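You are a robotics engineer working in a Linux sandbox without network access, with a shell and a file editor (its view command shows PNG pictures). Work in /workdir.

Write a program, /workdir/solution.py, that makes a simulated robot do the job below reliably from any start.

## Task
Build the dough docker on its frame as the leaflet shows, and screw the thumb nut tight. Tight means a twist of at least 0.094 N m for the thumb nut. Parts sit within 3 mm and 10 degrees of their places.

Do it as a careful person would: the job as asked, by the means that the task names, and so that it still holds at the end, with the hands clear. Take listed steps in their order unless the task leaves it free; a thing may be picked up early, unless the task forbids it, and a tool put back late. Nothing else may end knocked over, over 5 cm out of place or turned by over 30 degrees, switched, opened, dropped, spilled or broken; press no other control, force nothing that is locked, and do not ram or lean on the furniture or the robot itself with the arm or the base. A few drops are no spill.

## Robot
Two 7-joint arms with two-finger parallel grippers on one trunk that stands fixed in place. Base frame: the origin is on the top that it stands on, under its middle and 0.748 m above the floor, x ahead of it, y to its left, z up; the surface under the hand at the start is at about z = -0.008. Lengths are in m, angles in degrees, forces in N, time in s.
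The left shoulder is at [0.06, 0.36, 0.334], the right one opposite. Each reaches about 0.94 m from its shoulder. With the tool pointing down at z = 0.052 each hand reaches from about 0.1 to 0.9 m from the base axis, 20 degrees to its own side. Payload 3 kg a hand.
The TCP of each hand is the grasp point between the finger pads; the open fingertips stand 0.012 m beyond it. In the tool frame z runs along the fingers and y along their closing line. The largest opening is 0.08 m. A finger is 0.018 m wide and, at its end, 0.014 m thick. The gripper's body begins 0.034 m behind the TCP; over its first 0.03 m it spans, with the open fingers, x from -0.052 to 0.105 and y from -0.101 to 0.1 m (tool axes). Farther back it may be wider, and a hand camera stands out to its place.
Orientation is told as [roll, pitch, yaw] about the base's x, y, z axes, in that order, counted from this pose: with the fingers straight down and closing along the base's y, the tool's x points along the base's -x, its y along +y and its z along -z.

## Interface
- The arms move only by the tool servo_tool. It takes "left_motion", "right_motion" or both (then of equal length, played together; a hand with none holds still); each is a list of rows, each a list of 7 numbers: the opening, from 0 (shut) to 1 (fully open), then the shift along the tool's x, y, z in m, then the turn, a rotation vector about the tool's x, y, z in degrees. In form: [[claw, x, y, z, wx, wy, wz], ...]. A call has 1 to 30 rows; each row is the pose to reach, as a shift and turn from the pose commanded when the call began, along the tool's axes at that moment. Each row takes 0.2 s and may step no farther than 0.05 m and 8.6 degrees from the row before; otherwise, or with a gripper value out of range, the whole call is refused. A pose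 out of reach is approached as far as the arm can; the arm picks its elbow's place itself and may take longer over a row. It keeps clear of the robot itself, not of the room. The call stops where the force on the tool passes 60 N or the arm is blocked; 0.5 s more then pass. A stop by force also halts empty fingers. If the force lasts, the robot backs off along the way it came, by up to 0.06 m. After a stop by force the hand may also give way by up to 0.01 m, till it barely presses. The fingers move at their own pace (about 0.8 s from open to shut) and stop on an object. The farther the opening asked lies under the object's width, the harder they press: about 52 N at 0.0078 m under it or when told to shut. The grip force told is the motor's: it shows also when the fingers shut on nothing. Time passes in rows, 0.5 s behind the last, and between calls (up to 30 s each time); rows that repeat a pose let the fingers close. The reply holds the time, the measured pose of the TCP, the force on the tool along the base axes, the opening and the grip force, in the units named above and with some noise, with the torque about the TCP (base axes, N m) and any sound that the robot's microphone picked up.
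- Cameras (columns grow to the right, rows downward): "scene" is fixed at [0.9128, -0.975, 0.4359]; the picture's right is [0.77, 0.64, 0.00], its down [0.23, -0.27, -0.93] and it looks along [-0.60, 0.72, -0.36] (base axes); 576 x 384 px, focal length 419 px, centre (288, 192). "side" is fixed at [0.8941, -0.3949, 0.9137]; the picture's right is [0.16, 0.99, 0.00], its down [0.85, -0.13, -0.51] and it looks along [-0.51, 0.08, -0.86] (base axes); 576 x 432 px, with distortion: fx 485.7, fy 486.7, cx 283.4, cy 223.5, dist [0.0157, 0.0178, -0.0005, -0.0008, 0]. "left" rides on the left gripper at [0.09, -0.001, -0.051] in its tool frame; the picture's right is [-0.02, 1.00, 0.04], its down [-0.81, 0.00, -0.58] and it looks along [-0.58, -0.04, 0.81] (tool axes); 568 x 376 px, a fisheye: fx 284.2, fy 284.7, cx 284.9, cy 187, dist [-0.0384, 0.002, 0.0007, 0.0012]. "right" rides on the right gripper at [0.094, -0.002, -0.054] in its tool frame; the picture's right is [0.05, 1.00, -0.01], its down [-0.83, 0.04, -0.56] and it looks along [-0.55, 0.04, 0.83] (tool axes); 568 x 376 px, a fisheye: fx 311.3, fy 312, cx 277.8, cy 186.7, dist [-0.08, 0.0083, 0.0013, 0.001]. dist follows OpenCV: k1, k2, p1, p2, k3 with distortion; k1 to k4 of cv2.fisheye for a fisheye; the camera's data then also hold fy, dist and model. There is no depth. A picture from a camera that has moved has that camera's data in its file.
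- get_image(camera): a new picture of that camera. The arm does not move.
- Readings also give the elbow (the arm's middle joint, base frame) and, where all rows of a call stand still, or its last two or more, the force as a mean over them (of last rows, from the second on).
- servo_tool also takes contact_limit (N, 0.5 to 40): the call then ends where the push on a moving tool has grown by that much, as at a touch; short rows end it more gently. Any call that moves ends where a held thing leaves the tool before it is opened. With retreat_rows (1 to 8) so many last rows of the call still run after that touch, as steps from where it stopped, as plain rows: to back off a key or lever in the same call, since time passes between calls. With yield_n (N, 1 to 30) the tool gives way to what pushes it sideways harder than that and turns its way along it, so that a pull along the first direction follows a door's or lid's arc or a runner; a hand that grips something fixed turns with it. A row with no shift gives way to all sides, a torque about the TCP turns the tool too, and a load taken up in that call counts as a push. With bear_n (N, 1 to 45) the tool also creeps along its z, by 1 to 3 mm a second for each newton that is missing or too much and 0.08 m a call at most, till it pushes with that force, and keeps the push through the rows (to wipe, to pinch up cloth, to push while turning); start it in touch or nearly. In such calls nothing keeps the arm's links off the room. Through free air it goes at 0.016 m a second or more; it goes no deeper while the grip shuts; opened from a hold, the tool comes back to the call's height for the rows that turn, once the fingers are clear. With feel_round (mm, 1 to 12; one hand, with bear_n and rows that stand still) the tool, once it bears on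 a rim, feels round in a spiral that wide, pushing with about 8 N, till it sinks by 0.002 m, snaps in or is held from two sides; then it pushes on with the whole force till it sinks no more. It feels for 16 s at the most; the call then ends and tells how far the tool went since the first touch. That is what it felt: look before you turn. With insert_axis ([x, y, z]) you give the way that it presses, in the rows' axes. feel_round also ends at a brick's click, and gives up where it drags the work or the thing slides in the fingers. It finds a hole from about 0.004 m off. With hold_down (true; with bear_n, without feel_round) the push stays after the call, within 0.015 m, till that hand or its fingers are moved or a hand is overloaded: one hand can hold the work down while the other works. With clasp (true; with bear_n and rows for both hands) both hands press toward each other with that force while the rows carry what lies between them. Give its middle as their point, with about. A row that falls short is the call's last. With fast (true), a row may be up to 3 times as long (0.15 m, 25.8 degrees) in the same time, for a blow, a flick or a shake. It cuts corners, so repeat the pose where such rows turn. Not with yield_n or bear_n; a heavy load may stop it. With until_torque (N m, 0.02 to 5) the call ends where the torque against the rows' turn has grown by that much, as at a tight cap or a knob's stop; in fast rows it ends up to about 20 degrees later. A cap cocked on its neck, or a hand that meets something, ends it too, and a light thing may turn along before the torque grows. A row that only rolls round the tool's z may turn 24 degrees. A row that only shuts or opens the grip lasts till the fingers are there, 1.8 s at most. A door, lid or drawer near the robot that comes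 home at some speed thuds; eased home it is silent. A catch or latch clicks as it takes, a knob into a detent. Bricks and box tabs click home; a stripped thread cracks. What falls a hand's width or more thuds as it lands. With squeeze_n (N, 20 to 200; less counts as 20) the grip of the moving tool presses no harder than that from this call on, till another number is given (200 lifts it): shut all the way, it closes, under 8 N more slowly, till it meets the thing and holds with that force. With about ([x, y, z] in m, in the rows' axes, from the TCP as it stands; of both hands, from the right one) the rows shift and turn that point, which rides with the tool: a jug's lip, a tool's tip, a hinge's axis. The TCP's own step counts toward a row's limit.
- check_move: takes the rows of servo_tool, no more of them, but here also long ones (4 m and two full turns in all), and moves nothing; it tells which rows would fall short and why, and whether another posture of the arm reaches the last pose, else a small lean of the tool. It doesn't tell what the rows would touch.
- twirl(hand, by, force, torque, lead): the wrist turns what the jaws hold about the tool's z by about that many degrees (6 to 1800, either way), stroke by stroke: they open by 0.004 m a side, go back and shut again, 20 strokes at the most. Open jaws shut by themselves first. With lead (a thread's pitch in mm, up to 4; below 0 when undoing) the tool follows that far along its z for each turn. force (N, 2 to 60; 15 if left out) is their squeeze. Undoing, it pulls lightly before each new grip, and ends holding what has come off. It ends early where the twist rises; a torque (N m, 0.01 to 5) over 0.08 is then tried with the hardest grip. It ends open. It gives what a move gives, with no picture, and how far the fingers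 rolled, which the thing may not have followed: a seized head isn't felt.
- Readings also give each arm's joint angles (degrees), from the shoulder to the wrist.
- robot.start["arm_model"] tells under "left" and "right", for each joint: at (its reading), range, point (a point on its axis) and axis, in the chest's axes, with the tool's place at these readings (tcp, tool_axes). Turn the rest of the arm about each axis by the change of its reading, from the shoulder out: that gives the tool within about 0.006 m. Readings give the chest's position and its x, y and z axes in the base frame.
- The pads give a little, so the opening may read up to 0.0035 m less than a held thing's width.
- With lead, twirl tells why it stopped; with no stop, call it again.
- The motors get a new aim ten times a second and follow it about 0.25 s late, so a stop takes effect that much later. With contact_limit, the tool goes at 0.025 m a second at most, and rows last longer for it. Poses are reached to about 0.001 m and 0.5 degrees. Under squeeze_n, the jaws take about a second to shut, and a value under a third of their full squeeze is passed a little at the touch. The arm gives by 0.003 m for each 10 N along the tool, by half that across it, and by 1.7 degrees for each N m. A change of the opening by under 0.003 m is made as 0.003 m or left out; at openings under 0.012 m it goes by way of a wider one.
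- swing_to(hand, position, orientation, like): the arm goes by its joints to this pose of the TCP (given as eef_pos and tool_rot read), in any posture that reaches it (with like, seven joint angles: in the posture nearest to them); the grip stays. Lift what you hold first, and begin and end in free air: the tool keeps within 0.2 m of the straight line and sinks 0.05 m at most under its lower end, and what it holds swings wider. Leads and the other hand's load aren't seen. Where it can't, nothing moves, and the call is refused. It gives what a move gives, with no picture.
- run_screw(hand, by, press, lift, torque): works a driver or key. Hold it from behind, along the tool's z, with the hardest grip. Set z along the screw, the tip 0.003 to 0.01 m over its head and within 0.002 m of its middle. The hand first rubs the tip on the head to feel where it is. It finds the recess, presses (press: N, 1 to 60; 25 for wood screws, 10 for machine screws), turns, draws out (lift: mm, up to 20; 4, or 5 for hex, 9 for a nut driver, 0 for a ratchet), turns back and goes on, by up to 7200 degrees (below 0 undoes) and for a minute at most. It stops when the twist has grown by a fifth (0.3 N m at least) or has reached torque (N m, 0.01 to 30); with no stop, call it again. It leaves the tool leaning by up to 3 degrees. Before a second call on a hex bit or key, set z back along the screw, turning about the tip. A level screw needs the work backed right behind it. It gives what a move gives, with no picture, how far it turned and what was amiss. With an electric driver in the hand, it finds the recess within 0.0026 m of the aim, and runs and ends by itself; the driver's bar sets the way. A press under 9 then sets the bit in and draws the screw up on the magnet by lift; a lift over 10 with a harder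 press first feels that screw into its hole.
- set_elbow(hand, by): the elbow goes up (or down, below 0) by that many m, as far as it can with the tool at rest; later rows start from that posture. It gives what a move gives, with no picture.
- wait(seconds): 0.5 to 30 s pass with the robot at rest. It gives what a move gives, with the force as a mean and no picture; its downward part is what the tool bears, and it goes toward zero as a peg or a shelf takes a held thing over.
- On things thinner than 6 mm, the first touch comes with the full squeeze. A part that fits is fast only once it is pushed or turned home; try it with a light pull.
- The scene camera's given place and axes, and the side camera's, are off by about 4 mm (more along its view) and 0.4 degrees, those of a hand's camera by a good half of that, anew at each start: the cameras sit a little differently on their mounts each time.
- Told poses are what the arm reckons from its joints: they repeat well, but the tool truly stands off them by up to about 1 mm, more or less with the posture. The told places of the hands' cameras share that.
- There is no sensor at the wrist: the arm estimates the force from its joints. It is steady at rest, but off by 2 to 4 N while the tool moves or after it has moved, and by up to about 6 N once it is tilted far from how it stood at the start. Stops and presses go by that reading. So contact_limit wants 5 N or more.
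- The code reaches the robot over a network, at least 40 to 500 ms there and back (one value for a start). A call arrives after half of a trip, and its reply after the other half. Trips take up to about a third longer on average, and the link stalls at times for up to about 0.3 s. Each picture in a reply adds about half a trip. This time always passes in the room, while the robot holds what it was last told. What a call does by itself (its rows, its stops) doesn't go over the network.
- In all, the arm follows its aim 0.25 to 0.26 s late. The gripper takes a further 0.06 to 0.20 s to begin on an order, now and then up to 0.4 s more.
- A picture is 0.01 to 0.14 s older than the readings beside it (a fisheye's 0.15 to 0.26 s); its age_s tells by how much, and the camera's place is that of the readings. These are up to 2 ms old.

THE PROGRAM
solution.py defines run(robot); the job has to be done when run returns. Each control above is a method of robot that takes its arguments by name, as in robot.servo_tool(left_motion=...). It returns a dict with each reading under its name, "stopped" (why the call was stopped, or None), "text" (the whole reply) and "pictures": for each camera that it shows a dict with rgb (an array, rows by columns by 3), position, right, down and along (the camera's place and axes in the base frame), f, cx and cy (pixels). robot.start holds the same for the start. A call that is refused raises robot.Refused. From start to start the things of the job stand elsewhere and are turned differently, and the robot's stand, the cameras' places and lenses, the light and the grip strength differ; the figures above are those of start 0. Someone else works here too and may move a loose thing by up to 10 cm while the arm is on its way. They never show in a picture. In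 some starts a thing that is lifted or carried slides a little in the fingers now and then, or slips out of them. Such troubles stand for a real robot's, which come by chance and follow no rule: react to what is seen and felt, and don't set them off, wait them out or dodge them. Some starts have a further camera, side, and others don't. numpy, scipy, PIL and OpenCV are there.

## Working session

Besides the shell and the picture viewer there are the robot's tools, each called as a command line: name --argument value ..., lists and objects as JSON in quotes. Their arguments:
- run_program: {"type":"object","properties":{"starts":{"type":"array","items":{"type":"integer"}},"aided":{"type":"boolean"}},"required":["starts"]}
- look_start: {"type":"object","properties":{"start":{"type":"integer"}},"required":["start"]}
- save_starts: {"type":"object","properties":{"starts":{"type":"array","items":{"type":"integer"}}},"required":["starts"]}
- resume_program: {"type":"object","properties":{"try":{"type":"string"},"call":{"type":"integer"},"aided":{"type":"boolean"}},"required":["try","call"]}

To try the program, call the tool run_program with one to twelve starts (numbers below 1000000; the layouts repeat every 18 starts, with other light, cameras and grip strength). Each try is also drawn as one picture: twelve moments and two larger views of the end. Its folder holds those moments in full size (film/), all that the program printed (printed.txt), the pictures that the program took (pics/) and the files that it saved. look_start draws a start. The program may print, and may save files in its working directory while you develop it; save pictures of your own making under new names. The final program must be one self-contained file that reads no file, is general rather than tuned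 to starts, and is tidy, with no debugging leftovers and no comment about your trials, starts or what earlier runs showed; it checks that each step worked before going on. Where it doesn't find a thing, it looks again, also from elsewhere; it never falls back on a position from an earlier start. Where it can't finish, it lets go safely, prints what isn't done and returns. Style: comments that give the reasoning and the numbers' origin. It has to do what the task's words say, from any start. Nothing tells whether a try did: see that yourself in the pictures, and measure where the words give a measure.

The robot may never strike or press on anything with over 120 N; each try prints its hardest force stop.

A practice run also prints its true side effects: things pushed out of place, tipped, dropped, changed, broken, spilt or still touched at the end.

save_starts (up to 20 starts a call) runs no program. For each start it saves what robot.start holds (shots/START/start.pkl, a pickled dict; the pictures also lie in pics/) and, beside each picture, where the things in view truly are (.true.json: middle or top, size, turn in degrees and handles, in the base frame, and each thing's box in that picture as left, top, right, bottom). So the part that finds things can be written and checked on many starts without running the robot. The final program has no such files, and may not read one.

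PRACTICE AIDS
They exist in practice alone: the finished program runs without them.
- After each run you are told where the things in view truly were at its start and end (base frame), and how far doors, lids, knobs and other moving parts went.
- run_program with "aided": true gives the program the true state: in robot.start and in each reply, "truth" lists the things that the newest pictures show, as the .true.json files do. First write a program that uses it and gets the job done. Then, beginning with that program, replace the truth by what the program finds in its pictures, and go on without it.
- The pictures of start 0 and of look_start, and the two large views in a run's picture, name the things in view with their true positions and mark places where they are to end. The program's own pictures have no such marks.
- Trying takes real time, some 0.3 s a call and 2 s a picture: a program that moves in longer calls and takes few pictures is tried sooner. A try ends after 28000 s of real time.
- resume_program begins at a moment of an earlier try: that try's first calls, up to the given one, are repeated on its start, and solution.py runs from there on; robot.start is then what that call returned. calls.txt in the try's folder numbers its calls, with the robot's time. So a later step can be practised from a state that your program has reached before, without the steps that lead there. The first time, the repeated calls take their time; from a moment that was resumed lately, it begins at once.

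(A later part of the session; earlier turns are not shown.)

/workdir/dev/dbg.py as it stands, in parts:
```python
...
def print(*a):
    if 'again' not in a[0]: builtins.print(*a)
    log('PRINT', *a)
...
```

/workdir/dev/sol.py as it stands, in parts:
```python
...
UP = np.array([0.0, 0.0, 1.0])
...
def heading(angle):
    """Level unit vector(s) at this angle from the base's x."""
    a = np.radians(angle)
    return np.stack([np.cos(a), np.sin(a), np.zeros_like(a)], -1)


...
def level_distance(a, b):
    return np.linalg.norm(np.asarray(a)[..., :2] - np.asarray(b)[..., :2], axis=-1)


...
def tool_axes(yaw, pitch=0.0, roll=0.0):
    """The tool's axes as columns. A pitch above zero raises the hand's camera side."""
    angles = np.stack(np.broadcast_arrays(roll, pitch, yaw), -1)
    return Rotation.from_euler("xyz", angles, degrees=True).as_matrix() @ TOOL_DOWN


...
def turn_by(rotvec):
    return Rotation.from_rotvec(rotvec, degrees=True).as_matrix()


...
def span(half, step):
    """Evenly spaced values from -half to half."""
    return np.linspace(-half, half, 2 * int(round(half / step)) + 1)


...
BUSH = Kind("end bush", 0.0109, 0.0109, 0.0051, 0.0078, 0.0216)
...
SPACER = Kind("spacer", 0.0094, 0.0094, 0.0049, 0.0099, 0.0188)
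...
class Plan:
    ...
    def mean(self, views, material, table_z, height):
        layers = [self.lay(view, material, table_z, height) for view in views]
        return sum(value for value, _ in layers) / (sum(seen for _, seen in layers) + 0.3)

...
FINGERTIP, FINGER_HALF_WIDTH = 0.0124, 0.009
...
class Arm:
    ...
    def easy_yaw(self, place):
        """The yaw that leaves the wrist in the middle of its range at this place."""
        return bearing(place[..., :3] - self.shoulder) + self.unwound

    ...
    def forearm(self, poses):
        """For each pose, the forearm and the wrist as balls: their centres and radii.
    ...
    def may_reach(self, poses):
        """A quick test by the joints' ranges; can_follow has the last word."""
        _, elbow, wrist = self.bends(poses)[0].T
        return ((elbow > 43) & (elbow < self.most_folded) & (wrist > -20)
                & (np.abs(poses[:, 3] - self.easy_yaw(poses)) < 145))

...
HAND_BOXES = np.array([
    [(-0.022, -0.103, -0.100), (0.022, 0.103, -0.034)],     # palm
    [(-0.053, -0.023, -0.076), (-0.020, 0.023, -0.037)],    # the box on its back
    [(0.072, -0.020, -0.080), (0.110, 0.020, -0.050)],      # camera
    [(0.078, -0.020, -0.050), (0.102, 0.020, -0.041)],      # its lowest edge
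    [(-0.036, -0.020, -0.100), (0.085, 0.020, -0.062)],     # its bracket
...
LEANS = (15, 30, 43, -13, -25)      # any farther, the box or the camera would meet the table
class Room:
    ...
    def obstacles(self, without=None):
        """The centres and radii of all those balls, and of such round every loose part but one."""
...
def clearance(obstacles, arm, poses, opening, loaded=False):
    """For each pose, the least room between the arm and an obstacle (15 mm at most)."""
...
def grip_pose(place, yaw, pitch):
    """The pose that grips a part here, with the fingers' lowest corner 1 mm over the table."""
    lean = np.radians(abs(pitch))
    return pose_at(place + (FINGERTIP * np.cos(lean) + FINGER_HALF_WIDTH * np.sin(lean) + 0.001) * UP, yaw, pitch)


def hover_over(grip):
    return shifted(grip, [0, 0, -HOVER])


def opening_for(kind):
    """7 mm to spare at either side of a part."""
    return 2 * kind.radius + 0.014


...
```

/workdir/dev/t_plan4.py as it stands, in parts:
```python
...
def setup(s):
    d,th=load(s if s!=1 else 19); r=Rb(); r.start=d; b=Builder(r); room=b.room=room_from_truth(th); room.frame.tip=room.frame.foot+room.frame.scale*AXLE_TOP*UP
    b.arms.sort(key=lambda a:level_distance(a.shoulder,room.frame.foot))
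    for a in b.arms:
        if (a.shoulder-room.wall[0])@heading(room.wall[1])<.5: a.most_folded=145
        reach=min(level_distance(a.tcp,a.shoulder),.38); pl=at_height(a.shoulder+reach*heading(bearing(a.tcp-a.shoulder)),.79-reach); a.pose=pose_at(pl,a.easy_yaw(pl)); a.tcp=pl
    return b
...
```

```bash
cd /workdir/dev; cat src/40_find.py src/45_outlines.py src/47_eye.py src/50_measure.py
```

```text
# ---------------------------------------------------------------------------
# The kit, and finding it by its colours
# ---------------------------------------------------------------------------

@dataclass(frozen=True)
class Kind:
    """A kind of part. Sizes are those of a kit of middling size, measured in close
    pictures; a kit is larger or smaller as a whole, by Frame.scale."""
    name: str
    radius: float       # over everything
    face: float         # radius of the round top face
    bore: float         # radius of the bore's mouth
    height: float
    gripped: float      # its width between the pads


BUSH = Kind("end bush", 0.0109, 0.0109, 0.0051, 0.0078, 0.0216)
DISC = Kind("spiked disc", 0.0262, 0.0170, 0.0051, 0.0109, 0.0497)
SPACER = Kind("spacer", 0.0094, 0.0094, 0.0049, 0.0099, 0.0188)
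NUT = Kind("thumb nut", 0.0148, 0.0140, 0.0, 0.0214, 0.0285)
KINDS = (BUSH, DISC, SPACER, NUT)

# The leaflet's steps 2 to 9, from the collar up; step 10 is the nut.
STACK = [BUSH] + [DISC, SPACER] * 5 + [DISC, BUSH]

# The frame in its stand: heights over the table, lengths from the axle toward the handle.
AXLE_RADIUS, AXLE_TOP, THREAD_LENGTH, COLLAR_TOP = 0.0039, 0.176, 0.0122, 0.0338
HANDLE_HEIGHT, HANDLE_FROM, HANDLE_TO, HANDLE_RADIUS = 0.092, 0.088, 0.201, 0.0126
STAND_FROM, STAND_TO, STAND_HALF_WIDTH, STAND_HEIGHT = -0.029, 0.211, 0.0312, 0.010
RIM_FROM, RIM_HALF_WIDTH, RIM_HEIGHT = -0.018, 0.0196, 0.0224

# The leaflet's card, in shares of its width: how far its top edge lies behind and over its foot.
LEAFLET_DEPTH, LEAFLET_HEIGHT = 0.365, 0.632


@dataclass(eq=False)
class Part:
    kind: Kind
    place: np.ndarray           # the middle of its foot
    spikes: float = None        # the bearing of a disc's spike, once seen from near by
    failures: int = 0           # how often a hand came for it in vain


@dataclass
class Frame:
    foot: np.ndarray            # on the table, under the axle
    yaw: float                  # from the axle toward the handle
    scale: float = 1.0
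    tip: np.ndarray = None      # the top of the axle, once seen from near by


def ramp(value, zero, one):
    return np.clip((value - zero) / (one - zero), 0.0, 1.0).astype(np.float32)


def colour_maps(view, table_z):
    """For each pixel, how much it looks like each material (0 to 1).

    Colours are taken against the wooden top, the commonest warm colour in the picture.
    """
    if not hasattr(view, "maps"):
        colours, seen = view.read(view.log, lattice(span(0.45, 0.01) + 0.35, span(0.7, 0.01), [table_z]))
        colours = colours[seen]
        warmth = colours[:, 0] - colours[:, 2]
        wood = np.median(colours[np.abs(warmth - np.percentile(warmth, 90)) < 0.16], 0)
        red, green, blue = np.moveaxis(cv2.GaussianBlur(view.log, (0, 0), 0.6) - wood, -1, 0)
        light = (red + green + blue) / 3
        cool = ramp(blue - red, 0.12, 0.22)
        bluish = ramp(blue - red, 0.55, 0.8)
        reddish = ramp(red - green, 0.25, 0.45) * ramp(green - blue, 0.4, 0.25)
        brassy = ramp(green - blue, 0.1, 0.3)
        dark = ramp(light, -0.4, -0.65)
        view.maps = {
            "wood": (1 - cool) * (1 - reddish) * (1 - brassy) * ramp(light, -1.0, -0.7),
            "grey": cool * (1 - bluish),
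            "red": reddish,
            "paper": cool * (1 - bluish) * ramp(light, -0.4, -0.2),
            BUSH: brassy,
            DISC: cool * (1 - bluish) * ramp(light, -0.25, 0.0),
            SPACER: bluish,
            NUT: dark * ramp(blue - red, 0.05, 0.15) * (1 - bluish)}
    return view.maps


class Plan:
    """A level grid over the table, onto which pictures are laid."""

    def __init__(self, low, high, cell):
        self.cell = cell
        x, y = np.arange(low[0], high[0], cell), np.arange(low[1], high[1], cell)
        self.points = lattice(x, y, [0.0]).reshape(len(x), len(y), 3)

    def lay(self, view, material, table_z, height):
        """A material's map, for things at this height, and where the view has sight."""
        value, seen = view.read(colour_maps(view, table_z)[material], self.points + (table_z + height) * UP)
        return value * seen, seen.astype(np.float32)

    def mean(self, views, material, table_z, height):
        layers = [self.lay(view, material, table_z, height) for view in views]
        return sum(value for value, _ in layers) / (sum(seen for _, seen in layers) + 0.3)

    def over(self, layer, inside, reach):
        """The mean of a layer over a shape, with that shape's origin at every cell in turn."""
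        steps = np.arange(-int(reach / self.cell) - 1, int(reach / self.cell) + 2) * self.cell
        kernel = inside(*np.meshgrid(steps, steps, indexing="ij")).astype(np.float32)
        return cv2.filter2D(layer, -1, kernel / kernel.sum(), borderType=cv2.BORDER_CONSTANT)

    def over_ring(self, layer, inner, outer):
        return self.over(layer, lambda x, y: (np.hypot(x, y) >= inner) & (np.hypot(x, y) <= outer), outer)

    def over_strip(self, layer, yaw, along, across):
        c, s, _ = heading(yaw)

        def within(value, limits):
            return ramp(np.minimum(value - limits[0], limits[1] - value), -self.cell / 2, self.cell / 2)

        return self.over(layer, lambda x, y: within(c * x + s * y, along) * within(c * y - s * x, across),
                         np.hypot(np.abs(along).max(), np.abs(across).max()))

    def best(self, score_at, choices):
        """The highest score over all cells and choices, with its place and its choice."""
        found = []
        for choice in choices:
            score = score_at(*choice)
            cell = np.unravel_index(score.argmax(), score.shape)
            found.append((float(score[cell]), self.points[cell], choice))
        return max(found, key=lambda entry: entry[0])


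BENCH_LOW, BENCH_HIGH = (-0.15, -0.9), (1.05, 0.9)      # all that the hands can reach


def find_frame(views, table_z):
    """The frame: a red handle over one end of a long grey stand."""
    def search(plan, choices):
        red = plan.mean(views, "red", table_z, HANDLE_HEIGHT)
        solid = 1 - plan.mean(views, "wood", table_z, 0.006)

        def score(yaw, k):
            def standing_out(layer, first, last, half):
                inner = plan.over_strip(layer, yaw, (first, last), (-half, half))
                wider = plan.over_strip(layer, yaw, (first - 0.012, last + 0.012), (-half - 0.012, half + 0.012))
                return 0.3 * inner + inner - wider

            return (2 * standing_out(red, HANDLE_FROM * k, HANDLE_TO * k, HANDLE_RADIUS * k)
                    * standing_out(solid, STAND_FROM * k, STAND_TO * k, STAND_HALF_WIDTH * k))

        return plan.best(score, choices)

    _, place, (yaw, _) = search(Plan(BENCH_LOW, BENCH_HIGH, 0.006), lattice(np.arange(0, 360, 5), [1.0]))
    score, place, (yaw, scale) = search(Plan(place - 0.27, place + 0.27, 0.002),
                                        lattice(yaw + span(5, 1), 1 + span(0.06, 0.03)))
    if score < 0.15:
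        raise Retry("the frame was not seen")
    return Frame(at_height(place, table_z), yaw, scale)


def find_leaflet(views, table_z):
    """The leaflet's foot: the wood ends along a line some 0.4 m long, and goes on past both
    its ends. Gives the line's middle, the way the leaflet faces and its width."""
    def search(plan, choices):
        wood = plan.mean(views, "wood", table_z, 0.0)
        depth = 3 * plan.cell

        def score(facing, half):
            def behind(*across):
                return plan.over_strip(wood, facing, (-depth, 0.0), across)

            step = plan.over_strip(wood, facing, (0.0, depth), (-half, half)) - behind(-half, half)
            left = behind(half, half + 0.05) - behind(half - 0.05, half)
            right = behind(-half - 0.05, -half) - behind(-half, 0.05 - half)
            return step * (np.maximum(left, 0) * np.maximum(right, 0)) ** 0.25

        return plan.best(score, choices)

    _, place, (facing, _) = search(Plan(BENCH_LOW, BENCH_HIGH, 0.01), lattice(np.arange(0, 360, 5), [0.2, 0.22]))
    score, place, (facing, half) = search(Plan(place - 0.32, place + 0.32, 0.003),
                                          lattice(facing + span(5, 1), 0.21 + span(0.03, 0.006)))
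    if score < 0.2:
        raise Retry("the leaflet was not seen")
    return at_height(place, table_z), facing, 2 * half


def find_wall(views, table_z, leaflet):
    """The wall behind the leaflet: a point at its foot and the way it faces.

    Its steel skirting mirrors the wood, so the edge to look for is the skirting's top.
    """
    foot, facing, width = leaflet
    options = lattice(facing + span(20, 1), np.arange(0.42 * width, 0.42 * width + 0.2, 0.005))
    sideways = np.concatenate([np.arange(0.25, 0.7, 0.015), -np.arange(0.25, 0.7, 0.015)])
    out, along = heading(options[:, :1]), heading(options[:, :1] + 90)
    line = foot + 0.05 * UP - options[:, 1:, None] * out + sideways[:, None] * along
    score = np.zeros(len(options))
    for view in views:
        before, seen = view.read(colour_maps(view, table_z)["wood"], line + 0.02 * out - 0.02 * UP)
        behind, also = view.read(colour_maps(view, table_z)["wood"], line + 0.02 * UP)
        score += np.sum((before - behind) * seen * also, 1)
    facing, depth = options[score.argmax()]
    return foot - depth * heading(facing), facing


def find_parts(views, table_z, scale, low=BENCH_LOW, high=BENCH_HIGH):
    """Loose parts: patches of a kind's colour and size with wood round them."""
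    plan = Plan(low, high, 0.002)
    found = []
    for kind in KINDS:
        height, face, radius = 0.8 * kind.height * scale, kind.face * scale, kind.radius * scale
        total = weights = 0.0
        for view in views:
            colour, seen = plan.lay(view, kind, table_z, height)
            wood, _ = plan.lay(view, "wood", table_z, height)
            around = (radius + 0.004, radius + 0.012)
            score = plan.over_ring(colour, kind.bore, face) - 0.8 * plan.over_ring(colour, *around)
            # A view counts by how many pixels it spends on the spot, and not at all
            # where it only grazes the spot or sees no wood near it.
            ray = view.position - plan.points - table_z * UP
            steepness = unit(ray)[..., 2]
            pixels = np.pi * (face * view.focal[0]) ** 2 * steepness / np.sum(ray ** 2, -1)
            weight = (ramp(pixels, 5, 120) * ramp(steepness, 0.33, 0.45)
                      * ramp(plan.over_ring(wood, *around), 0.35, 0.65)
                      * ramp(plan.over_ring(seen, 0, face), 0.7, 1.0))
            total, weights = total + weight * score, weights + weight
        score = total / (weights + 0.1) * (plan.over_ring(np.ones_like(seen), *around) > 0.99)
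        for cell in np.argwhere((score > 0.4) & (score == ndimage.maximum_filter(score, 9))):
            found.append((score[tuple(cell)], Part(kind, plan.points[tuple(cell)] + table_z * UP)))
    parts = []
    for _, part in sorted(found, key=lambda entry: -entry[0]):
        if all(level_distance(part.place, other.place) > 0.8 * (part.kind.radius + other.kind.radius)
               for other in parts):
            parts.append(part)
    return parts


def wood_share(views, table_z, places, radius):
    """How much bare wood shows within this radius of each place; what is out of sight is not wood."""
    spots = np.vstack([share * radius * heading(np.arange(0, 360, 30)) for share in (0.6, 1.0)])
    wood = sight = 0.0
    for view in views:
        value, seen = view.read(colour_maps(view, table_z)["wood"], places[..., None, :] + spots)
        wood, sight = wood + value * seen, sight + seen
    return np.mean(wood / np.maximum(sight, 1), -1)


# ---------------------------------------------------------------------------
# Outlines of the kit's pieces, each in its own axes, for a camera at `eye`
# ---------------------------------------------------------------------------

def rod_edges(eye, a, b, radius, count):
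    """The two sides of a round rod."""
    a, b = np.asarray(a, float), np.asarray(b, float)
    aside = np.cross(unit(b - a), eye - a)
    nearer = min(radius / max(np.linalg.norm(aside), 1e-9), 1.0)
    front = nearer * np.cross(unit(aside), unit(b - a))
    offsets = [radius * (front + side * np.sqrt(1 - nearer ** 2) * unit(aside)) for side in (-1, 1)]
    return np.concatenate([segment(a + offset, b + offset, count) for offset in offsets])


def drum_edges(eye, radius, bottom, top):
    """What stands out of an upright cylinder: the top's far side, the foot's near side, two flanks."""
    near = bearing(eye)
    half = np.degrees(np.arccos(min(radius / np.hypot(*eye[:2]), 1.0)))
    return np.concatenate([arc(top * UP, radius, near + half + 10, near + 350 - half, 28),
                           arc(bottom * UP, radius, near - half, near + half, 28),
                           rod_edges(eye, (bottom + 0.001) * UP, (top - 0.001) * UP, radius, 5)])


def part_edges(kind, eye):
    near = bearing(eye)
    if kind is NUT:     # its head up to the chamfer, and the narrower boss if that shows under it
        boss = arc(0 * UP, 0.0093, near - 40, near + 40, 12 * (unit(eye)[2] < 0.66))
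        return np.concatenate([drum_edges(eye, kind.face, 0.0069, 0.0193), boss])
    edges = [arc(kind.height * UP, kind.bore, near - 75, near + 75, 12)]
    if kind is not DISC:
        return np.concatenate(edges + [drum_edges(eye, kind.face, 0.0, kind.height)])
    edges.append(arc(kind.height * UP, kind.face, 0, 350, 36))
    middle = kind.height / 2 * UP
    for out in heading(near - wrap(near, 30) + span(120, 30)):      # the hub hides the other spikes
        across = unit(np.cross(out, eye - middle))
        edges += [segment(middle + 0.0185 * out + side * 0.0022 * across,
                          middle + 0.025 * out + side * 0.0013 * across, 4) for side in (-1, 1)]
        point = middle + kind.radius * out
        edges.append(segment(point - 0.0003 * across, point + 0.0003 * across, 2))
    return np.concatenate(edges)


def tip_edges(eye, length):
    """So much of the axle as is bare, from its chamfered top down. The grey thread shows
    well; the shaft under it mirrors the wood."""
    near = bearing(eye)
    edges = [arc(0 * UP, 0.0031, near + 115, near + 245, 20),
             rod_edges(eye, -0.0012 * UP, -min(length, THREAD_LENGTH) * UP, AXLE_RADIUS, 14)]
    if length > THREAD_LENGTH + 0.004:
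        edges += [arc(-THREAD_LENGTH * UP, AXLE_RADIUS, near - 65, near + 65, 12),
                  rod_edges(eye, -THREAD_LENGTH * UP, -length * UP, AXLE_RADIUS, 12)]
    return np.concatenate(edges)


def frame_edges(eye):
    """The stand's plate and rim, the handle and the axle."""
    near = np.sign(eye[1])
    plate, rim = near * STAND_HALF_WIDTH, near * RIM_HALF_WIDTH
    return np.concatenate([
        segment([STAND_FROM, plate, 0], [STAND_TO, plate, 0], 40),
        segment([STAND_FROM, -plate, STAND_HEIGHT], [0.045, -plate, STAND_HEIGHT], 20),
        segment([STAND_FROM, -plate, STAND_HEIGHT], [STAND_FROM, plate, STAND_HEIGHT], 20),
        segment([STAND_TO, rim, STAND_HEIGHT], [STAND_TO, plate, STAND_HEIGHT], 6),
        segment([STAND_TO, -rim, RIM_HEIGHT], [STAND_TO, rim, RIM_HEIGHT], 14),
        rod_edges(eye, [0.12, 0, HANDLE_HEIGHT], [0.185, 0, HANDLE_HEIGHT], HANDLE_RADIUS, 15),
        AXLE_TOP * UP + tip_edges(eye - AXLE_TOP * UP, 0.13)])


@dataclass
class Fit:
    place: np.ndarray
    axes: np.ndarray
    scale: float
    share: float        # of its outline that was found


def trials(x=(0,), y=(0,), z=(0,), pitch=(0,), yaw=(0,), scale=(0,)):
    """Changes of a shape's place (m), turn (degrees) and size to be tried, along its own axes."""
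    return lattice(x, y, z, [0], pitch, yaw, scale)


def fit_shape(views, edges_for, place, axes, scale, changes, shift, turn=(0, 0, 0), size=0.0, **options):
    """Lay a shape on the pictures: take the best of the changes, then refine it.
    shift, turn and size tell how far from there it may truly be."""
    edges = {view: edges_for((view.position - place) @ axes / scale) for view in views}

    def model(x, view):
        turned = edges[view] @ turn_by(-x[..., 3:6])[..., None, :, :]
        return place + (x[..., None, None, :3] + (scale + x[..., None, None, 6:]) * turned) @ axes.T

    scores = [sum(edge_score(view, model(batch, view)) for view in views)
              for batch in np.array_split(changes, 1 + len(changes) // 500)]
    spread = np.maximum([*shift, *turn, size], 1e-6)
    x, share = fit_edges(views, model, changes[np.hstack(scores).argmax()], spread, **options)
    return Fit(place + axes @ x[:3], axes @ turn_by(x[3:6]), scale + x[6], share)


# ---------------------------------------------------------------------------
# The hand's camera
# ---------------------------------------------------------------------------

def pad_edges(_eye):
    """Edges of the two black pads of the open hand (tool frame, measured in its pictures)."""
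    one = np.concatenate([
        segment([0.009, 0.0495, -0.0035], [0.009, 0.0495, 0.008], 12),
        segment([0.009, 0.0415, 0.0095], [0.009, 0.0485, 0.0095], 10),
        segment([-0.009, 0.0415, -0.0051], [-0.009, 0.0465, -0.0051], 8),
        segment([-0.009, 0.0405, -0.0041], [-0.009, 0.0405, -0.0011], 4)])
    return np.concatenate([one, one * [1, -1, 1]])


def camera_offset(shots):
    """How far a hand's camera truly sits from its told place, in the tool frame.

    The told place is some millimetres out, more than a bore's play on the axle.
    The pads stand beside the grasp point, so once they are seen where they are,
    so is everything near the fingers.
    """
    views = []
    for picture, tcp, tool in shots:
        view = View(picture)
        view.position, view.axes = (view.position - tcp) @ tool, view.axes @ tool
        views.append(view)
    pads = fit_shape(views, pad_edges, np.zeros(3), np.eye(3), 1.0,
                     trials(span(0.009, 0.0015), span(0.008, 0.0005), span(0.009, 0.0005)), shift=[0.004] * 3)
    if pads.share < 0.4:
        raise Retry("a hand's camera did not show its fingers")
    return -pads.place


def hand_view(picture, tcp, tool, opening, offset):
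    """A hand camera's view from its corrected place, without what the hand covers."""
    view = View(picture, tcp, tool)
    view.position = view.position + tool @ offset
    for y in np.arange(-0.1, 0.1, 0.02):        # the palm, in slices since the lens bends its edge
        view.hide(tcp + lattice([-0.02, 0.02], [y, y + 0.02], [-0.08, -0.033]) @ tool.T)
    for side in (-1, 1):
        inner = side * opening / 2
        pad = lattice([-0.009, 0.009], inner + side * np.array([-0.0005, 0.016]), [-0.005, 0.011])
        root = lattice([-0.011, 0.011], inner + side * np.array([0.016, 0.03]), [-0.034, -0.022])
        view.hide(tcp + pad @ tool.T)
        view.hide(tcp + np.vstack([root, lattice([-0.009, 0.009], [inner + side * 0.006,
                                                 inner + side * 0.016], [-0.004])]) @ tool.T)
    return view


# ---------------------------------------------------------------------------
# Measuring things from near by
# ---------------------------------------------------------------------------

def measure_frame(views, frame):
    """The frame's outline, which also gives the table's height and the kit's size."""
    def shaft(eye):
        return rod_edges(eye, 0.045 * UP, 0.155 * UP, AXLE_RADIUS, 40)

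    axes = turn_by(frame.yaw * UP)
    axle = fit_shape(views, shaft, frame.foot, axes, 1.0, trials(span(0.012, 0.0005), span(0.012, 0.0005)),
                     shift=(0.001, 0.001, 0))
    return fit_shape(views, frame_edges, axle.place, axes, 1.0,
                     trials(z=span(0.012, 0.001), yaw=span(4, 0.5), scale=span(0.08, 0.005)),
                     shift=(0.001, 0.001, 0.002), turn=(0, 0, 1), size=0.01)


def measure_part(view, part, scale):
    """A part on the table. The first of the fit's axes points along a spike."""
    turns = span(13.5, 3) if part.kind is DISC else (0,)
    return fit_shape([view], partial(part_edges, part.kind), part.place, np.eye(3), scale,
                     trials(span(0.011, 0.0008), span(0.011, 0.0008), yaw=turns),
                     shift=(0.002, 0.002, 0), turn=(0, 0, 3 * (part.kind is DISC)), size=0.02)


def measure_tip(views, frame, bare):
    """The axle's tip. The frame has about a degree of play in its stand, so the tip wanders."""
    return fit_shape(views, partial(tip_edges, length=min(bare - 0.002, 0.04)), frame.tip, np.eye(3), frame.scale,
                     trials(span(0.005, 0.0004), span(0.005, 0.0004), span(0.003, 0.001)),
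                     shift=(0.001, 0.001, 0.001), turn=(0.5, 0.5, 0))


def measure_held(view, kind, foot, scale):
    """A part in the upright hand, whose foot is expected at this place in the tool frame."""
    axes = view.tool @ TOOL_DOWN

    def edges(eye):     # a disc is held between its spikes
        between = turn_by(15 * UP)
        return part_edges(kind, eye @ between) @ between.T

    return fit_shape([view], edges, view.tcp + view.tool @ foot, axes, scale,
                     trials(x=span(0.012, 0.0003), pitch=span(20, 4)),
                     shift=(0.002, 0.0005, 0.0002), turn=(1, 5, 2), size=0.02)


def measure_nut(views, frame):
    """The nut, anywhere on the thread."""
    return fit_shape(views, partial(part_edges, NUT), frame.tip - 0.007 * UP, np.eye(3), frame.scale,
                     trials(span(0.006, 0.0006), span(0.006, 0.0006), span(0.009, 0.00075)),
                     shift=(0.001, 0.001, 0.001), turn=(1, 1, 0))


def measure_stacked(views, kind, frame, foot_z):
    """A part on the axle, expected with its foot at this height."""
    share = (foot_z - frame.foot[2]) / (frame.tip[2] - frame.foot[2])
    place = frame.foot + share * (frame.tip - frame.foot)
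    return fit_shape(views, partial(part_edges, kind), place, turn_by(frame.yaw * UP), frame.scale,
                     trials(z=span(0.008, 0.001), yaw=span(13.5, 3) if kind is DISC else (0,)),
                     shift=(0.0004, 0.0004, 0.003), turn=(0, 0, 3 * (kind is DISC)))
```

```bash
cd /workdir/dev; cat t_plan4.py; echo ------; cat state.py; echo -----; cat truthroom.py; echo ----; cat dbg.py; echo ---; cat x_short.py; cat build.py
```

```text
from sol import *; from truth import *; import sys,time
exec(open('truthroom.py').read())
class Rb: pass
def setup(s):
    d,th=load(s if s!=1 else 19); r=Rb(); r.start=d; b=Builder(r); room=b.room=room_from_truth(th); room.frame.tip=room.frame.foot+room.frame.scale*AXLE_TOP*UP
    b.arms.sort(key=lambda a:level_distance(a.shoulder,room.frame.foot))
    for a in b.arms:
        if (a.shoulder-room.wall[0])@heading(room.wall[1])<.5: a.most_folded=145
        reach=min(level_distance(a.tcp,a.shoulder),.38); pl=at_height(a.shoulder+reach*heading(bearing(a.tcp-a.shoulder)),.79-reach); a.pose=pose_at(pl,a.easy_yaw(pl)); a.tcp=pl
    return b
Arm.can_follow=lambda s,p:True
def fol(s,arm,way): arm.pose=way[-1]; arm.tcp=way[-1][:3]; s.way=way
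Builder.follow=fol
def tryout(b,p,homes):
    room=b.room; res=[]
    for a,h in zip(b.arms,homes):
        g0=sorted(grips(room,a,p,[0]),key=lambda e:e[0])
        gs=g0 if g0 and g0[0][0]<8 else sorted(g0+[(c+7,g) for c,g in grips(room,a,p,LEANS)],key=lambda e:e[0])
        for i,(c,g) in enumerate(gs):
            a.pose=h; a.opening=a.width=opening_for(p.kind)
            w=next(routes(room,a,hover_over(g),p),None)
            if w is None: continue
            a.pose=hover_over(g); a.opening=0; a.width=p.kind.gripped
            w2=next(routes(room,a,pose_at(room.frame.tip+.06*UP,a.easy_yaw(room.frame.tip)),p),None)
            res.append('%d/%.0f #%d w%d %s'%(g[4],c,i,len(w),'NOEXIT' if w2 is None else len(w2))); break
        else: res.append('-%d'%len(gs)); continue
        break
    return res
if __name__=='__main__':
  for s in range(18):
    b=setup(s); t0=time.time()
    for a in b.arms: b.park(a)
    homes=[a.pose for a in b.arms]; out=[]
    for p in b.room.loose:
        res=tryout(b,p,homes)
        if len(res)>1 or 'NOEXIT' in res[0] or '#0' not in res[0] or int(res[0].split('/')[1].split()[0])>17: out.append((*res,round(float(level_distance(p.place,b.arms[0].shoulder)),2),p.kind.name[-4:]))
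    print(s,b.arms[0].side,[round(float(bearing(h[:3]-a.shoulder))) for a,h in zip(b.arms,homes)],out,'%.0fs'%(time.time()-t0),flush=True)
------
from rec import *; import io,sol,glob
class U(pickle.Unpickler):
    def persistent_load(s,p):
        if p[0]=='K': return [k for k in KINDS if k.name==p[1]][0]
        if p[0]=='C': return getattr(sol,p[1])
        return unpack(s.ov)
def state(run,call=10**9):
    S=pickle.load(open(glob.glob(f'/workdir/runs/{run}*/states.pkl')[0],'rb')); c=max(k for k in S if k!='overview' and k<=call)
    u=U(io.BytesIO(S[c])); u.ov=S['overview']; b=Builder.__new__(Builder); b.__dict__.update(u.load()); return b
def nearest(room,arm,pose,opening):
    P,R=room.obstacles(); i=np.argsort(np.linalg.norm(P-pose[:3],axis=1)); 
    while len(i)>1:
        a,b=np.array_split(i,2); i=min((a,b),key=lambda j:clearance((P[j],R[j]),arm,pose[None],opening)[0])
    return P[i[0]]*1e3,R[i[0]]
-----
def room_from_truth(th):
    fr=[t for t in th if t['name']=='docker frame'][0]; lf=[t for t in th if t['name']=='leaflet'][0]
    z=lf['foot_top_z'][0]; k=fr['size'][0]/.2105
    room=Room([np.array([.06,y,.334]) for y in(.36,-.36)]); room.table_z=z; room.frame=Frame(at_height(np.array(fr['centre'])-heading(fr['yaw'])*.0958*k,z),fr['yaw'],k)
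    fc=lf['yaw']-90; foot=at_height(np.array(lf['centre'])+heading(fc)*lf['size'][1]/2,z)
    room.leaflet=(foot,fc,lf['size'][0]); wf=round(fc/45)*45
    room.wall=(at_height(np.array(lf['centre'])-.14*heading(wf),z),wf)
    room.loose=[Part(K,at_height(t['centre'],z),t['yaw'] if K is DISC else None) for t in th for K in KINDS if K.name==t['name']]
    return room
----
# ---- dev only: logging ----
import pickle, time, traceback, builtins
np.set_printoptions(precision=1, suppress=True, linewidth=200)
LOG = open('log.txt', 'w'); REC = []; STATE = {'truth': None, 'n': 0, 't': 0, 'calls': 0}
def log(*a): builtins.print('[%d %.0f]' % (STATE['calls'], STATE['t']), *a, file=LOG, flush=True)
def print(*a):
    if 'again' not in a[0]: builtins.print(*a)
    log('PRINT', *a)
def mm(v): return np.asarray(v) * 1e3
class Spy:
    def __init__(s, r): s.r = r; s.start = r.start; s.Refused = r.Refused
    def __getattr__(s, name):
        f = getattr(s.r, name)
        def g(**k):
            try: o = f(**k)
            except s.Refused as e: log('  REFUSED', name, str(e)[:300]); STATE['calls'] += 1; raise
            STATE['calls'] += 1; STATE['t'] = o.get('t', STATE['t'])
            if name == 'get_image': STATE['truth'] = o.get('truth')
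            if name == 'check_move':
                if 'every row' not in o['text']: log('  check', o['text'][:230].replace('\n', ' '))
            elif name != 'get_image':
                extra = [l for l in o['text'].split('\n') if l and not l.startswith(('left', 'right', 'chest', 't:'))]
                side = k.get('hand') or ('left' if 'left_motion' in k else 'right')
                opts = {a: b for a, b in k.items() if 'motion' not in a}
                sh = np.array([.06, .36 * (1 if side == 'left' else -1), .334]); e = abs((np.array(o[side + '_elbow']) - sh) @ heading(bearing(np.array(o[side + '_eef_pos']) - .207 * tool_axes(*o[side + '_tool_rot'][::-1])[:, 2] - sh) + 90))
                STATE['elbow'] = max(STATE.get('elbow', (0,)), (round(float(e), 3), STATE['calls']))
                if e > .08: log('  ELBOW', side, round(e, 3), o[side + '_joint angles'])
                if name == 'swing_to' and not o['stopped']: log('  swing' + ('' if abs(o[side + '_joint angles'][2]) < 5 else ' BAD %s %s' % (o[side + '_joint angles'], np.array(k['like']))))
                elif o['stopped'] or name != 'servo_tool' or any('heard' in l for l in extra) or 'bear_n' in k:
                    log(' ', name, opts, mm(o[side + '_eef_pos']), 'F', o[side + '_force'], 'T', o[side + '_ft_torque'], 'w', o[side + '_grip_width'], *([[k for k in o if 'rolled' in k]] if name == 'twirl' else []), 'touch' if 'as much as was asked' in str(o['stopped']) else ' | '.join(extra)[:400])
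            if name == 'twirl' and 'fingers rolled' not in o: o['fingers rolled'] = float(o['text'].split('fingers rolled:')[1].split()[0])
            return o
        return g
_View = View.__init__
def _vi(s, picture, tcp=None, tool=None):
    _View(s, picture, tcp, tool); s.picture = picture; s.truth = STATE['truth']; s.opening = s.offset = None; s.call = STATE['calls']
View.__init__ = _vi
_hv = hand_view
def hand_view(picture, tcp, tool, opening, offset):
    v = _hv(picture, tcp, tool, opening, offset); v.opening = opening; v.offset = offset; return v
def pack(a):
    if isinstance(a, View): return ('VIEW', a.picture, a.tcp, a.tool, a.opening, a.offset, a.truth, a.call)
    if isinstance(a, list): return [pack(b) for b in a]
    if isinstance(a, Kind): return ('KIND', a.name)
    if isinstance(a, (Part, Frame, Fit)): return (type(a).__name__, {k: pack(v) for k, v in vars(a).items()})
    return a
def near_truth(view, name, place):
    ts = [t for t in view.truth or [] if t['name'] == name]
    return min(ts, key=lambda t: np.linalg.norm(np.array(t['centre']) - place)) if ts else None
def spy_fn(name):
    f = globals()[name]
    def g(*a):
        rec = pack(list(a)); r = f(*a); REC.append((name, rec, pack(r)))
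        v = a[0][-1] if isinstance(a[0], list) else a[0]; more = ''
        if name in ('measure_part', 'measure_held', 'measure_stacked', 'measure_nut'):
            kind = a[1].kind if name == 'measure_part' else NUT if name == 'measure_nut' else a[1]; t = near_truth(v, kind.name, r.place + kind.height / 2 * UP); more = kind.name
            if t: more += ' true-fit %s tilt %s' % (mm(at_height(t['centre'], t['foot_top_z'][0]) - r.place), t['tilt']) + (' dyaw %.1f' % wrap(t['yaw'] - bearing(r.axes[:, 0]) + 15 * (name == 'measure_held'), 30) if kind is DISC else '')
        if name == 'measure_held': more += ' exp %s got %s rot %s' % (mm(a[2]), mm((r.place - v.tcp) @ v.tool), Rotation.from_matrix((v.tool @ TOOL_DOWN).T @ r.axes).as_rotvec(degrees=True))
        if name == 'measure_nut':
            fr = near_truth(v, 'docker frame', r.place); more += ' depth %.1f' % mm(a[1].tip[2] - r.place[2])
            if t and fr: more += ' TRUE depth %.1f yaw %s frame yaw %s tilt %s' % (mm(fr['foot_top_z'][1] - t['foot_top_z'][0]), t['yaw'], fr['yaw'], fr['tilt'])
        if name == 'measure_stacked': more += ' dz %.1f yaw %.1f' % (mm(r.place[2] - a[3]), wrap(bearing(r.axes[:, 0]) - a[2].yaw, 30))
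        if name in ('measure_frame', 'measure_tip'):
            t = near_truth(v, 'docker frame', r.place)
            if t:
                k = t['size'][0] / .2105; more = 'true-fit %s k %.3f dyaw %.1f tilt %s' % (mm(at_height(np.array(t['centre']) - heading(t['yaw']) * .0958 * k, t['foot_top_z'][1] - (name == 'measure_frame') * .176 * k) - r.place), k, wrap(t['yaw'] - bearing(r.axes[:, 0])) * (name == 'measure_frame'), t['tilt'])
        log(name[8:], mm(r.place), 'k %.3f share %.2f' % (r.scale, r.share), more)
        return r
    globals()[name] = g
for _n in [n for n in list(globals()) if n.startswith('measure_')]: spy_fn(_n)
_np = Room.note_parts
def _note(s, views, *a):
    before = list(s.loose); REC.append(('note_parts', pack([views, s.frame, before, s.stacked]), (s.table_z, s.leaflet, s.wall))); r = _np(s, views, *a)
    for p in s.loose:
        if p not in before:
            ts = [t for t in (near_truth(v, p.kind.name, p.place) for v in views) if t]
            e = min([level_distance(t['centre'], p.place) for t in ts], default=9)
            if before or e > .01: log('  new', p.kind.name, mm(p.place[:2]), 'err %.0f' % mm(e))
    for p in before:
        if p not in s.loose: log('  gone', p.kind.name, mm(p.place[:2]))
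    if not before: log('  parts', [sum(p.kind is k for p in s.loose) for k in KINDS])
    return r
Room.note_parts = _note
_reach = Builder.reach
def _r(s, part):
    arm, grip = _reach(s, part)
    log('reach', part.kind.name, arm.side, mm(grip[:3]), grip[3:], 'spare %.1f' % mm(clearance(s.room.obstacles(part), arm, np.linspace(grip, hover_over(grip), 5), opening_for(part.kind)).min()))
    return arm, grip
Builder.reach = _r
_mv = Arm.move
def _m(s, *p, **k):
    r = _mv(s, *p, **k); e = s.tcp - p[-1][:3]
    if not s.stopped and (not r or np.linalg.norm(e) > .004): log('  SHORT', r, mm(e), s.joints)
    return r
Arm.move = _m
_add = Builder.add
def _a(s, kind):
    log('ADD', len(s.room.stacked), kind.name)
    st = dict(vars(s)); st.pop('robot'); st['overview'] = [pack(v) for v in s.overview]
    rs = [a.robot for a in s.arms]
    for a in s.arms: a.robot = None
    STATES[STATE['calls']] = dumps(st)
    for a, r in zip(s.arms, rs): a.robot = r
    return _add(s, kind)
Builder.add = _a
STATES = {}
import io
class P(pickle.Pickler):
    def persistent_id(s, o):
        if isinstance(o, Kind): return ('K', o.name)
        if isinstance(o, type) and o.__name__ in ('Arm', 'Room', 'Part', 'Frame', 'Hold', 'Fit'): return ('C', o.__name__)
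        if isinstance(o, list) and o and isinstance(o[0], tuple) and o[0][0:1] == ('VIEW',): STATES['overview'] = o; return ('O', '')
def dumps(o):
    b = io.BytesIO(); P(b).dump(o); return b.getvalue()
_run = run
def run(robot):
    t0 = time.time()
    try: _run(Spy(robot))
    except Exception: log(traceback.format_exc()); raise
    finally:
        pickle.dump(REC, open('rec.pkl', 'wb')); pickle.dump(STATES, open('states.pkl', 'wb')); log('worst elbow', STATE.get('elbow')); log('END real %.0f cpu %.0f' % (time.time() - t0, time.process_time()))
---
STACK[1:] = []
import glob,sys
src=''.join(open(f).read() for f in sorted(glob.glob('/workdir/dev/src/*.py'))).rstrip()+'\n'
open('/workdir/dev/sol.py','w').write(src)
if len(sys.argv)>1:
    extra='' if sys.argv[1]=='final' else '\n\n'+''.join(open('/workdir/dev/'+f).read() for f in sys.argv[1:])
    open('/workdir/solution.py','w').write(src+extra)
```

```bash
cd /workdir/dev; python3 build.py; cat > t_nogrip.py <<'E'
from t_plan4 import *
np.set_printoptions(precision=3,suppress=True,linewidth=200)
def parts_of(obstacles,arm,pose,opening):
    points,margins=obstacles
    (balls,radii),=list(arm.forearm(pose[None]))
    D=cdist(balls,points)-radii[:,None]-margins
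    i,j=np.unravel_index(D.argmin(),D.shape)
    inner=opening/2
    fingers = np.array([[(-0.009, inner, -0.006), (0.009, inner + 0.015, FINGERTIP)],[(-0.011, inner, -0.034), (0.011, inner + 0.029, -0.006)]])
    boxes=np.concatenate([HAND_BOXES,fingers,fingers*[1,-1,1]]); middles, halves = boxes.mean(1), np.abs(boxes[:, 1] - boxes[:, 0]) / 2
    local=(points-pose[:3])@tool_axes(*pose[3:]); outside=np.abs(local[:,None]-middles)-halves
    G=np.linalg.norm(np.maximum(outside,0),axis=2)+np.minimum(outside.max(2),0)-margins[:,None]
    k,l=np.unravel_index(G.argmin(),G.shape)
    return (D.min(),'ball%d'%i,points[j],margins[j]),(G.min(),'box%d'%l,points[k],margins[k])
if __name__=='__main__':
  for s,kind,r in [(2,BUSH,.54),(8,BUSH,.38),(13,SPACER,.18)]:
    b=setup(s); room=b.room
    p=min([p for p in room.loose if p.kind is kind],key=lambda p:abs(level_distance(p.place,b.arms[0].shoulder)-r))
    fl=(p.place-room.frame.foot)@turn_by(room.frame.yaw*UP)
    print(s,p.place,'in frame axes',fl,'frame',room.frame.foot,room.frame.yaw,[(a.side,a.most_folded) for a in b.arms])
    ob=room.obstacles(p)
    for a in b.arms:
        res=[]
        for pitch in (0,*LEANS):
            for yaw in a.easy_yaw(p.place)+span(150,7.5):
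                g=grip_pose(p.place+(.003*np.sign(pitch))*heading(yaw),yaw,pitch); w=np.linspace(g,hover_over(g),5)
                if not a.may_reach(w).all(): continue
                c=clearance(ob,a,w,opening_for(kind)); res.append((c.min(),yaw,pitch,w[c.argmin()],c.argmin()))
        for c,yaw,pitch,w,i in sorted(res,key=lambda e:-e[0])[:4]:
            print('   ',a.side,'%.1f mm yaw %.0f pitch %d step %d'%(c*1e3,yaw,pitch,i),min(parts_of(ob,a,w,opening_for(kind)),key=lambda e:e[0])[1:])
E
python3 t_nogrip.py
```

```text
2 [ 0.564 -0.155 -0.003] in frame axes [0.001 0.172 0.   ] frame [ 0.392 -0.166 -0.003] -86.0 [('right', 180), ('left', 180)]
    right -1.1 mm yaw -15 pitch 0 step 0 ('ball8', array([ 0.392, -0.166,  0.168]), np.float64(0.021))
    right -1.1 mm yaw -8 pitch 0 step 0 ('ball8', array([ 0.392, -0.166,  0.168]), np.float64(0.021))
    right -1.1 mm yaw -0 pitch 0 step 0 ('ball8', array([ 0.392, -0.166,  0.168]), np.float64(0.021))
    right -1.1 mm yaw 7 pitch 0 step 0 ('ball8', array([ 0.392, -0.166,  0.168]), np.float64(0.021))
    left -5.8 mm yaw 7 pitch 15 step 0 ('box1', array([ 0.633, -0.133,  0.038]), np.float64(0.012))
    left -6.1 mm yaw 14 pitch 15 step 0 ('box1', array([ 0.636, -0.149,  0.038]), np.float64(0.012))
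    left -6.9 mm yaw -8 pitch 15 step 0 ('box1', array([ 0.636, -0.149,  0.038]), np.float64(0.012))
    left -6.9 mm yaw 29 pitch 15 step 0 ('box0', array([ 0.648, -0.229,  0.038]), np.float64(0.012))
8 [ 0.263  0.038 -0.003] in frame axes [0.223 0.005 0.   ] frame [ 0.433  0.182 -0.003] -141.0 [('left', 180), ('right', 145)]
    left -2.3 mm yaw -103 pitch 43 step 0 ('box7', array([0.297, 0.038, 0.004]), np.float64(0.004))
    left -3.1 mm yaw -95 pitch 43 step 0 ('box7', array([0.294, 0.041, 0.004]), np.float64(0.004))
    left -3.5 mm yaw -110 pitch 43 step 0 ('ball9', array([0.04, 0.  , 0.11]), np.float64(0.04))
    left -4.5 mm yaw -95 pitch 30 step 0 ('box2', array([0.291, 0.067, 0.084]), np.float64(0.015))
    right -12.2 mm yaw 138 pitch 30 step 0 ('ball9', array([0.04, 0.  , 0.11]), np.float64(0.04))
    right -12.8 mm yaw 130 pitch 43 step 0 ('box0', array([0.305, 0.096, 0.054]), np.float64(0.008))
    right -13.2 mm yaw 145 pitch 15 step 0 ('box0', array([0.305, 0.096, 0.061]), np.float64(0.008))
    right -14.8 mm yaw -35 pitch -13 step 0 ('box0', array([0.305, 0.096, 0.061]), np.float64(0.008))
13 [ 0.234 -0.382 -0.001] in frame axes [ 0.099 -0.119  0.   ] frame [ 0.35  -0.279 -0.001] -88.0 [('right', 180), ('left', 180)]
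    right -5.4 mm yaw -90 pitch 43 step 2 ('box0', array([ 0.34 , -0.432,  0.059]), np.float64(0.008))
    right -11.7 mm yaw 83 pitch 43 step 0 ('ball8', array([ 0.06, -0.36,  0.2 ]), np.float64(0.075))
    right -12.2 mm yaw -75 pitch 30 step 2 ('box0', array([ 0.355, -0.422,  0.092]), np.float64(0.015))
    right -14.2 mm yaw -82 pitch 43 step 0 ('box0', array([ 0.34 , -0.444,  0.075]), np.float64(0.008))
    left -7.0 mm yaw -264 pitch 30 step 0 ('box0', array([ 0.06 , -0.36 ,  0.059]), np.float64(0.075))
    left -12.7 mm yaw -92 pitch -25 step 0 ('ball8', array([ 0.06, -0.36,  0.2 ]), np.float64(0.075))
    left -13.5 mm yaw -99 pitch -25 step 4 ('box5', array([ 0.35 , -0.279,  0.177]), np.float64(0.021))
    left -13.6 mm yaw -257 pitch 30 step 0 ('box0', array([ 0.06 , -0.36 ,  0.089]), np.float64(0.075))
```

```bash
cd /workdir; ls runs | tail -15; grep -n "reach end bush" runs/018*116*/log.txt | head -5
```

```text
015_start121
016_start121
017_start121
018_start108
018_start109
018_start110
018_start111
018_start112
018_start113
018_start114
018_start115
018_start116
018_start118
018_start120
018_start125
13:[45 77] reach end bush left [432.  369.8  12.2] [-51.2   0. ] spare 15.0
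15:[48 79] reach end bush left [430.8 370.8  12.2] [-51.2   0. ] spare 15.0
```

```bash
cd /workdir; grep -h "leant" runs/018*111*/log.txt | head -2 | cut -c1-600; grep -h -B3 -A4 "did not go onto" runs/018*110*/log.txt | head -24 | cut -c1-220; cat dev/t_lag.py
```

```text
[90 149]   servo_tool {'contact_limit': 6} [548.5 258.7  10. ] F [-1.4, -0.6, 1.3] T [-0.01, 0.0, -0.08] w 0.066 the left forearm leant on something, up to 66 N | hardest press of base, trunk or arm so far: 66 N | stops so far: 1 | stopped in row 12 (left hand): the arm was blocked (forearm on something outside); the commanded pose is now the measured one
[871 1163]   servo_tool {'contact_limit': 6} [548.  258.9   9.5] F [0.5, -1.5, 1.4] T [0.37, 0.03, 0.01] w 0.0661 the left forearm leant on something, up to 67 N | hardest press of base, trunk or arm so far: 67 N | stops so far: 2 | stopped in row 11 (left hand): the arm was blocked (forearm on something outside); the commanded pose is now the measured one
from rec import *
np.set_printoptions(precision=2)
for s in (108,110,111,112,114,116,120,125):
    out=[];H=[];ages=[];P=[]
    for n,a,fit in records('018_start%d'%s):
        if n=='measure_tip':
            v0,v1=a[0]; m=[(np.array(v.picture['position'])-v.tcp)@v.tool for v in (v0,v1)]; sg=np.sign((v1.tcp-v0.tcp)@v1.tool[:,1])
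            t,k,_=true_frame(v1); out.append([*((fit.place-t)@v1.tool),sg*m[1][1],sg]); ages.append(v1.picture['age_s'])
        if n=='measure_held':
            v=a[0]; t=thing(v,a[1].name,fit.place); H.append([*((fit.place-at_height(t['centre'],t['foot_top_z'][0]))@v.tool),((fit.place-v.tcp)@v.tool-a[2])[0],fit.scale/1e3])
        if n=='measure_part' and fit.share>.4:
            v=a[0]; t=thing(v,a[1].kind.name,fit.place); P.append([*((fit.place-at_height(t['centre'],t['foot_top_z'][0]))@v.tool),fit.scale/1e3])
    o=np.array(out); print(s,len(o),'tip',np.median(o[:,:3],0)*1e3,'settle %.2f'%((o[o[:,4]>0,3].mean()+o[o[:,4]<0,3].mean())/2*1e3),'age %.2f'%np.mean(ages),'held',np.median(H,0)*1e3/[1,1,1,1,k],'part',np.median(P,0)*1e3/[1,1,1,k],'off',v.offset*1e3)
```

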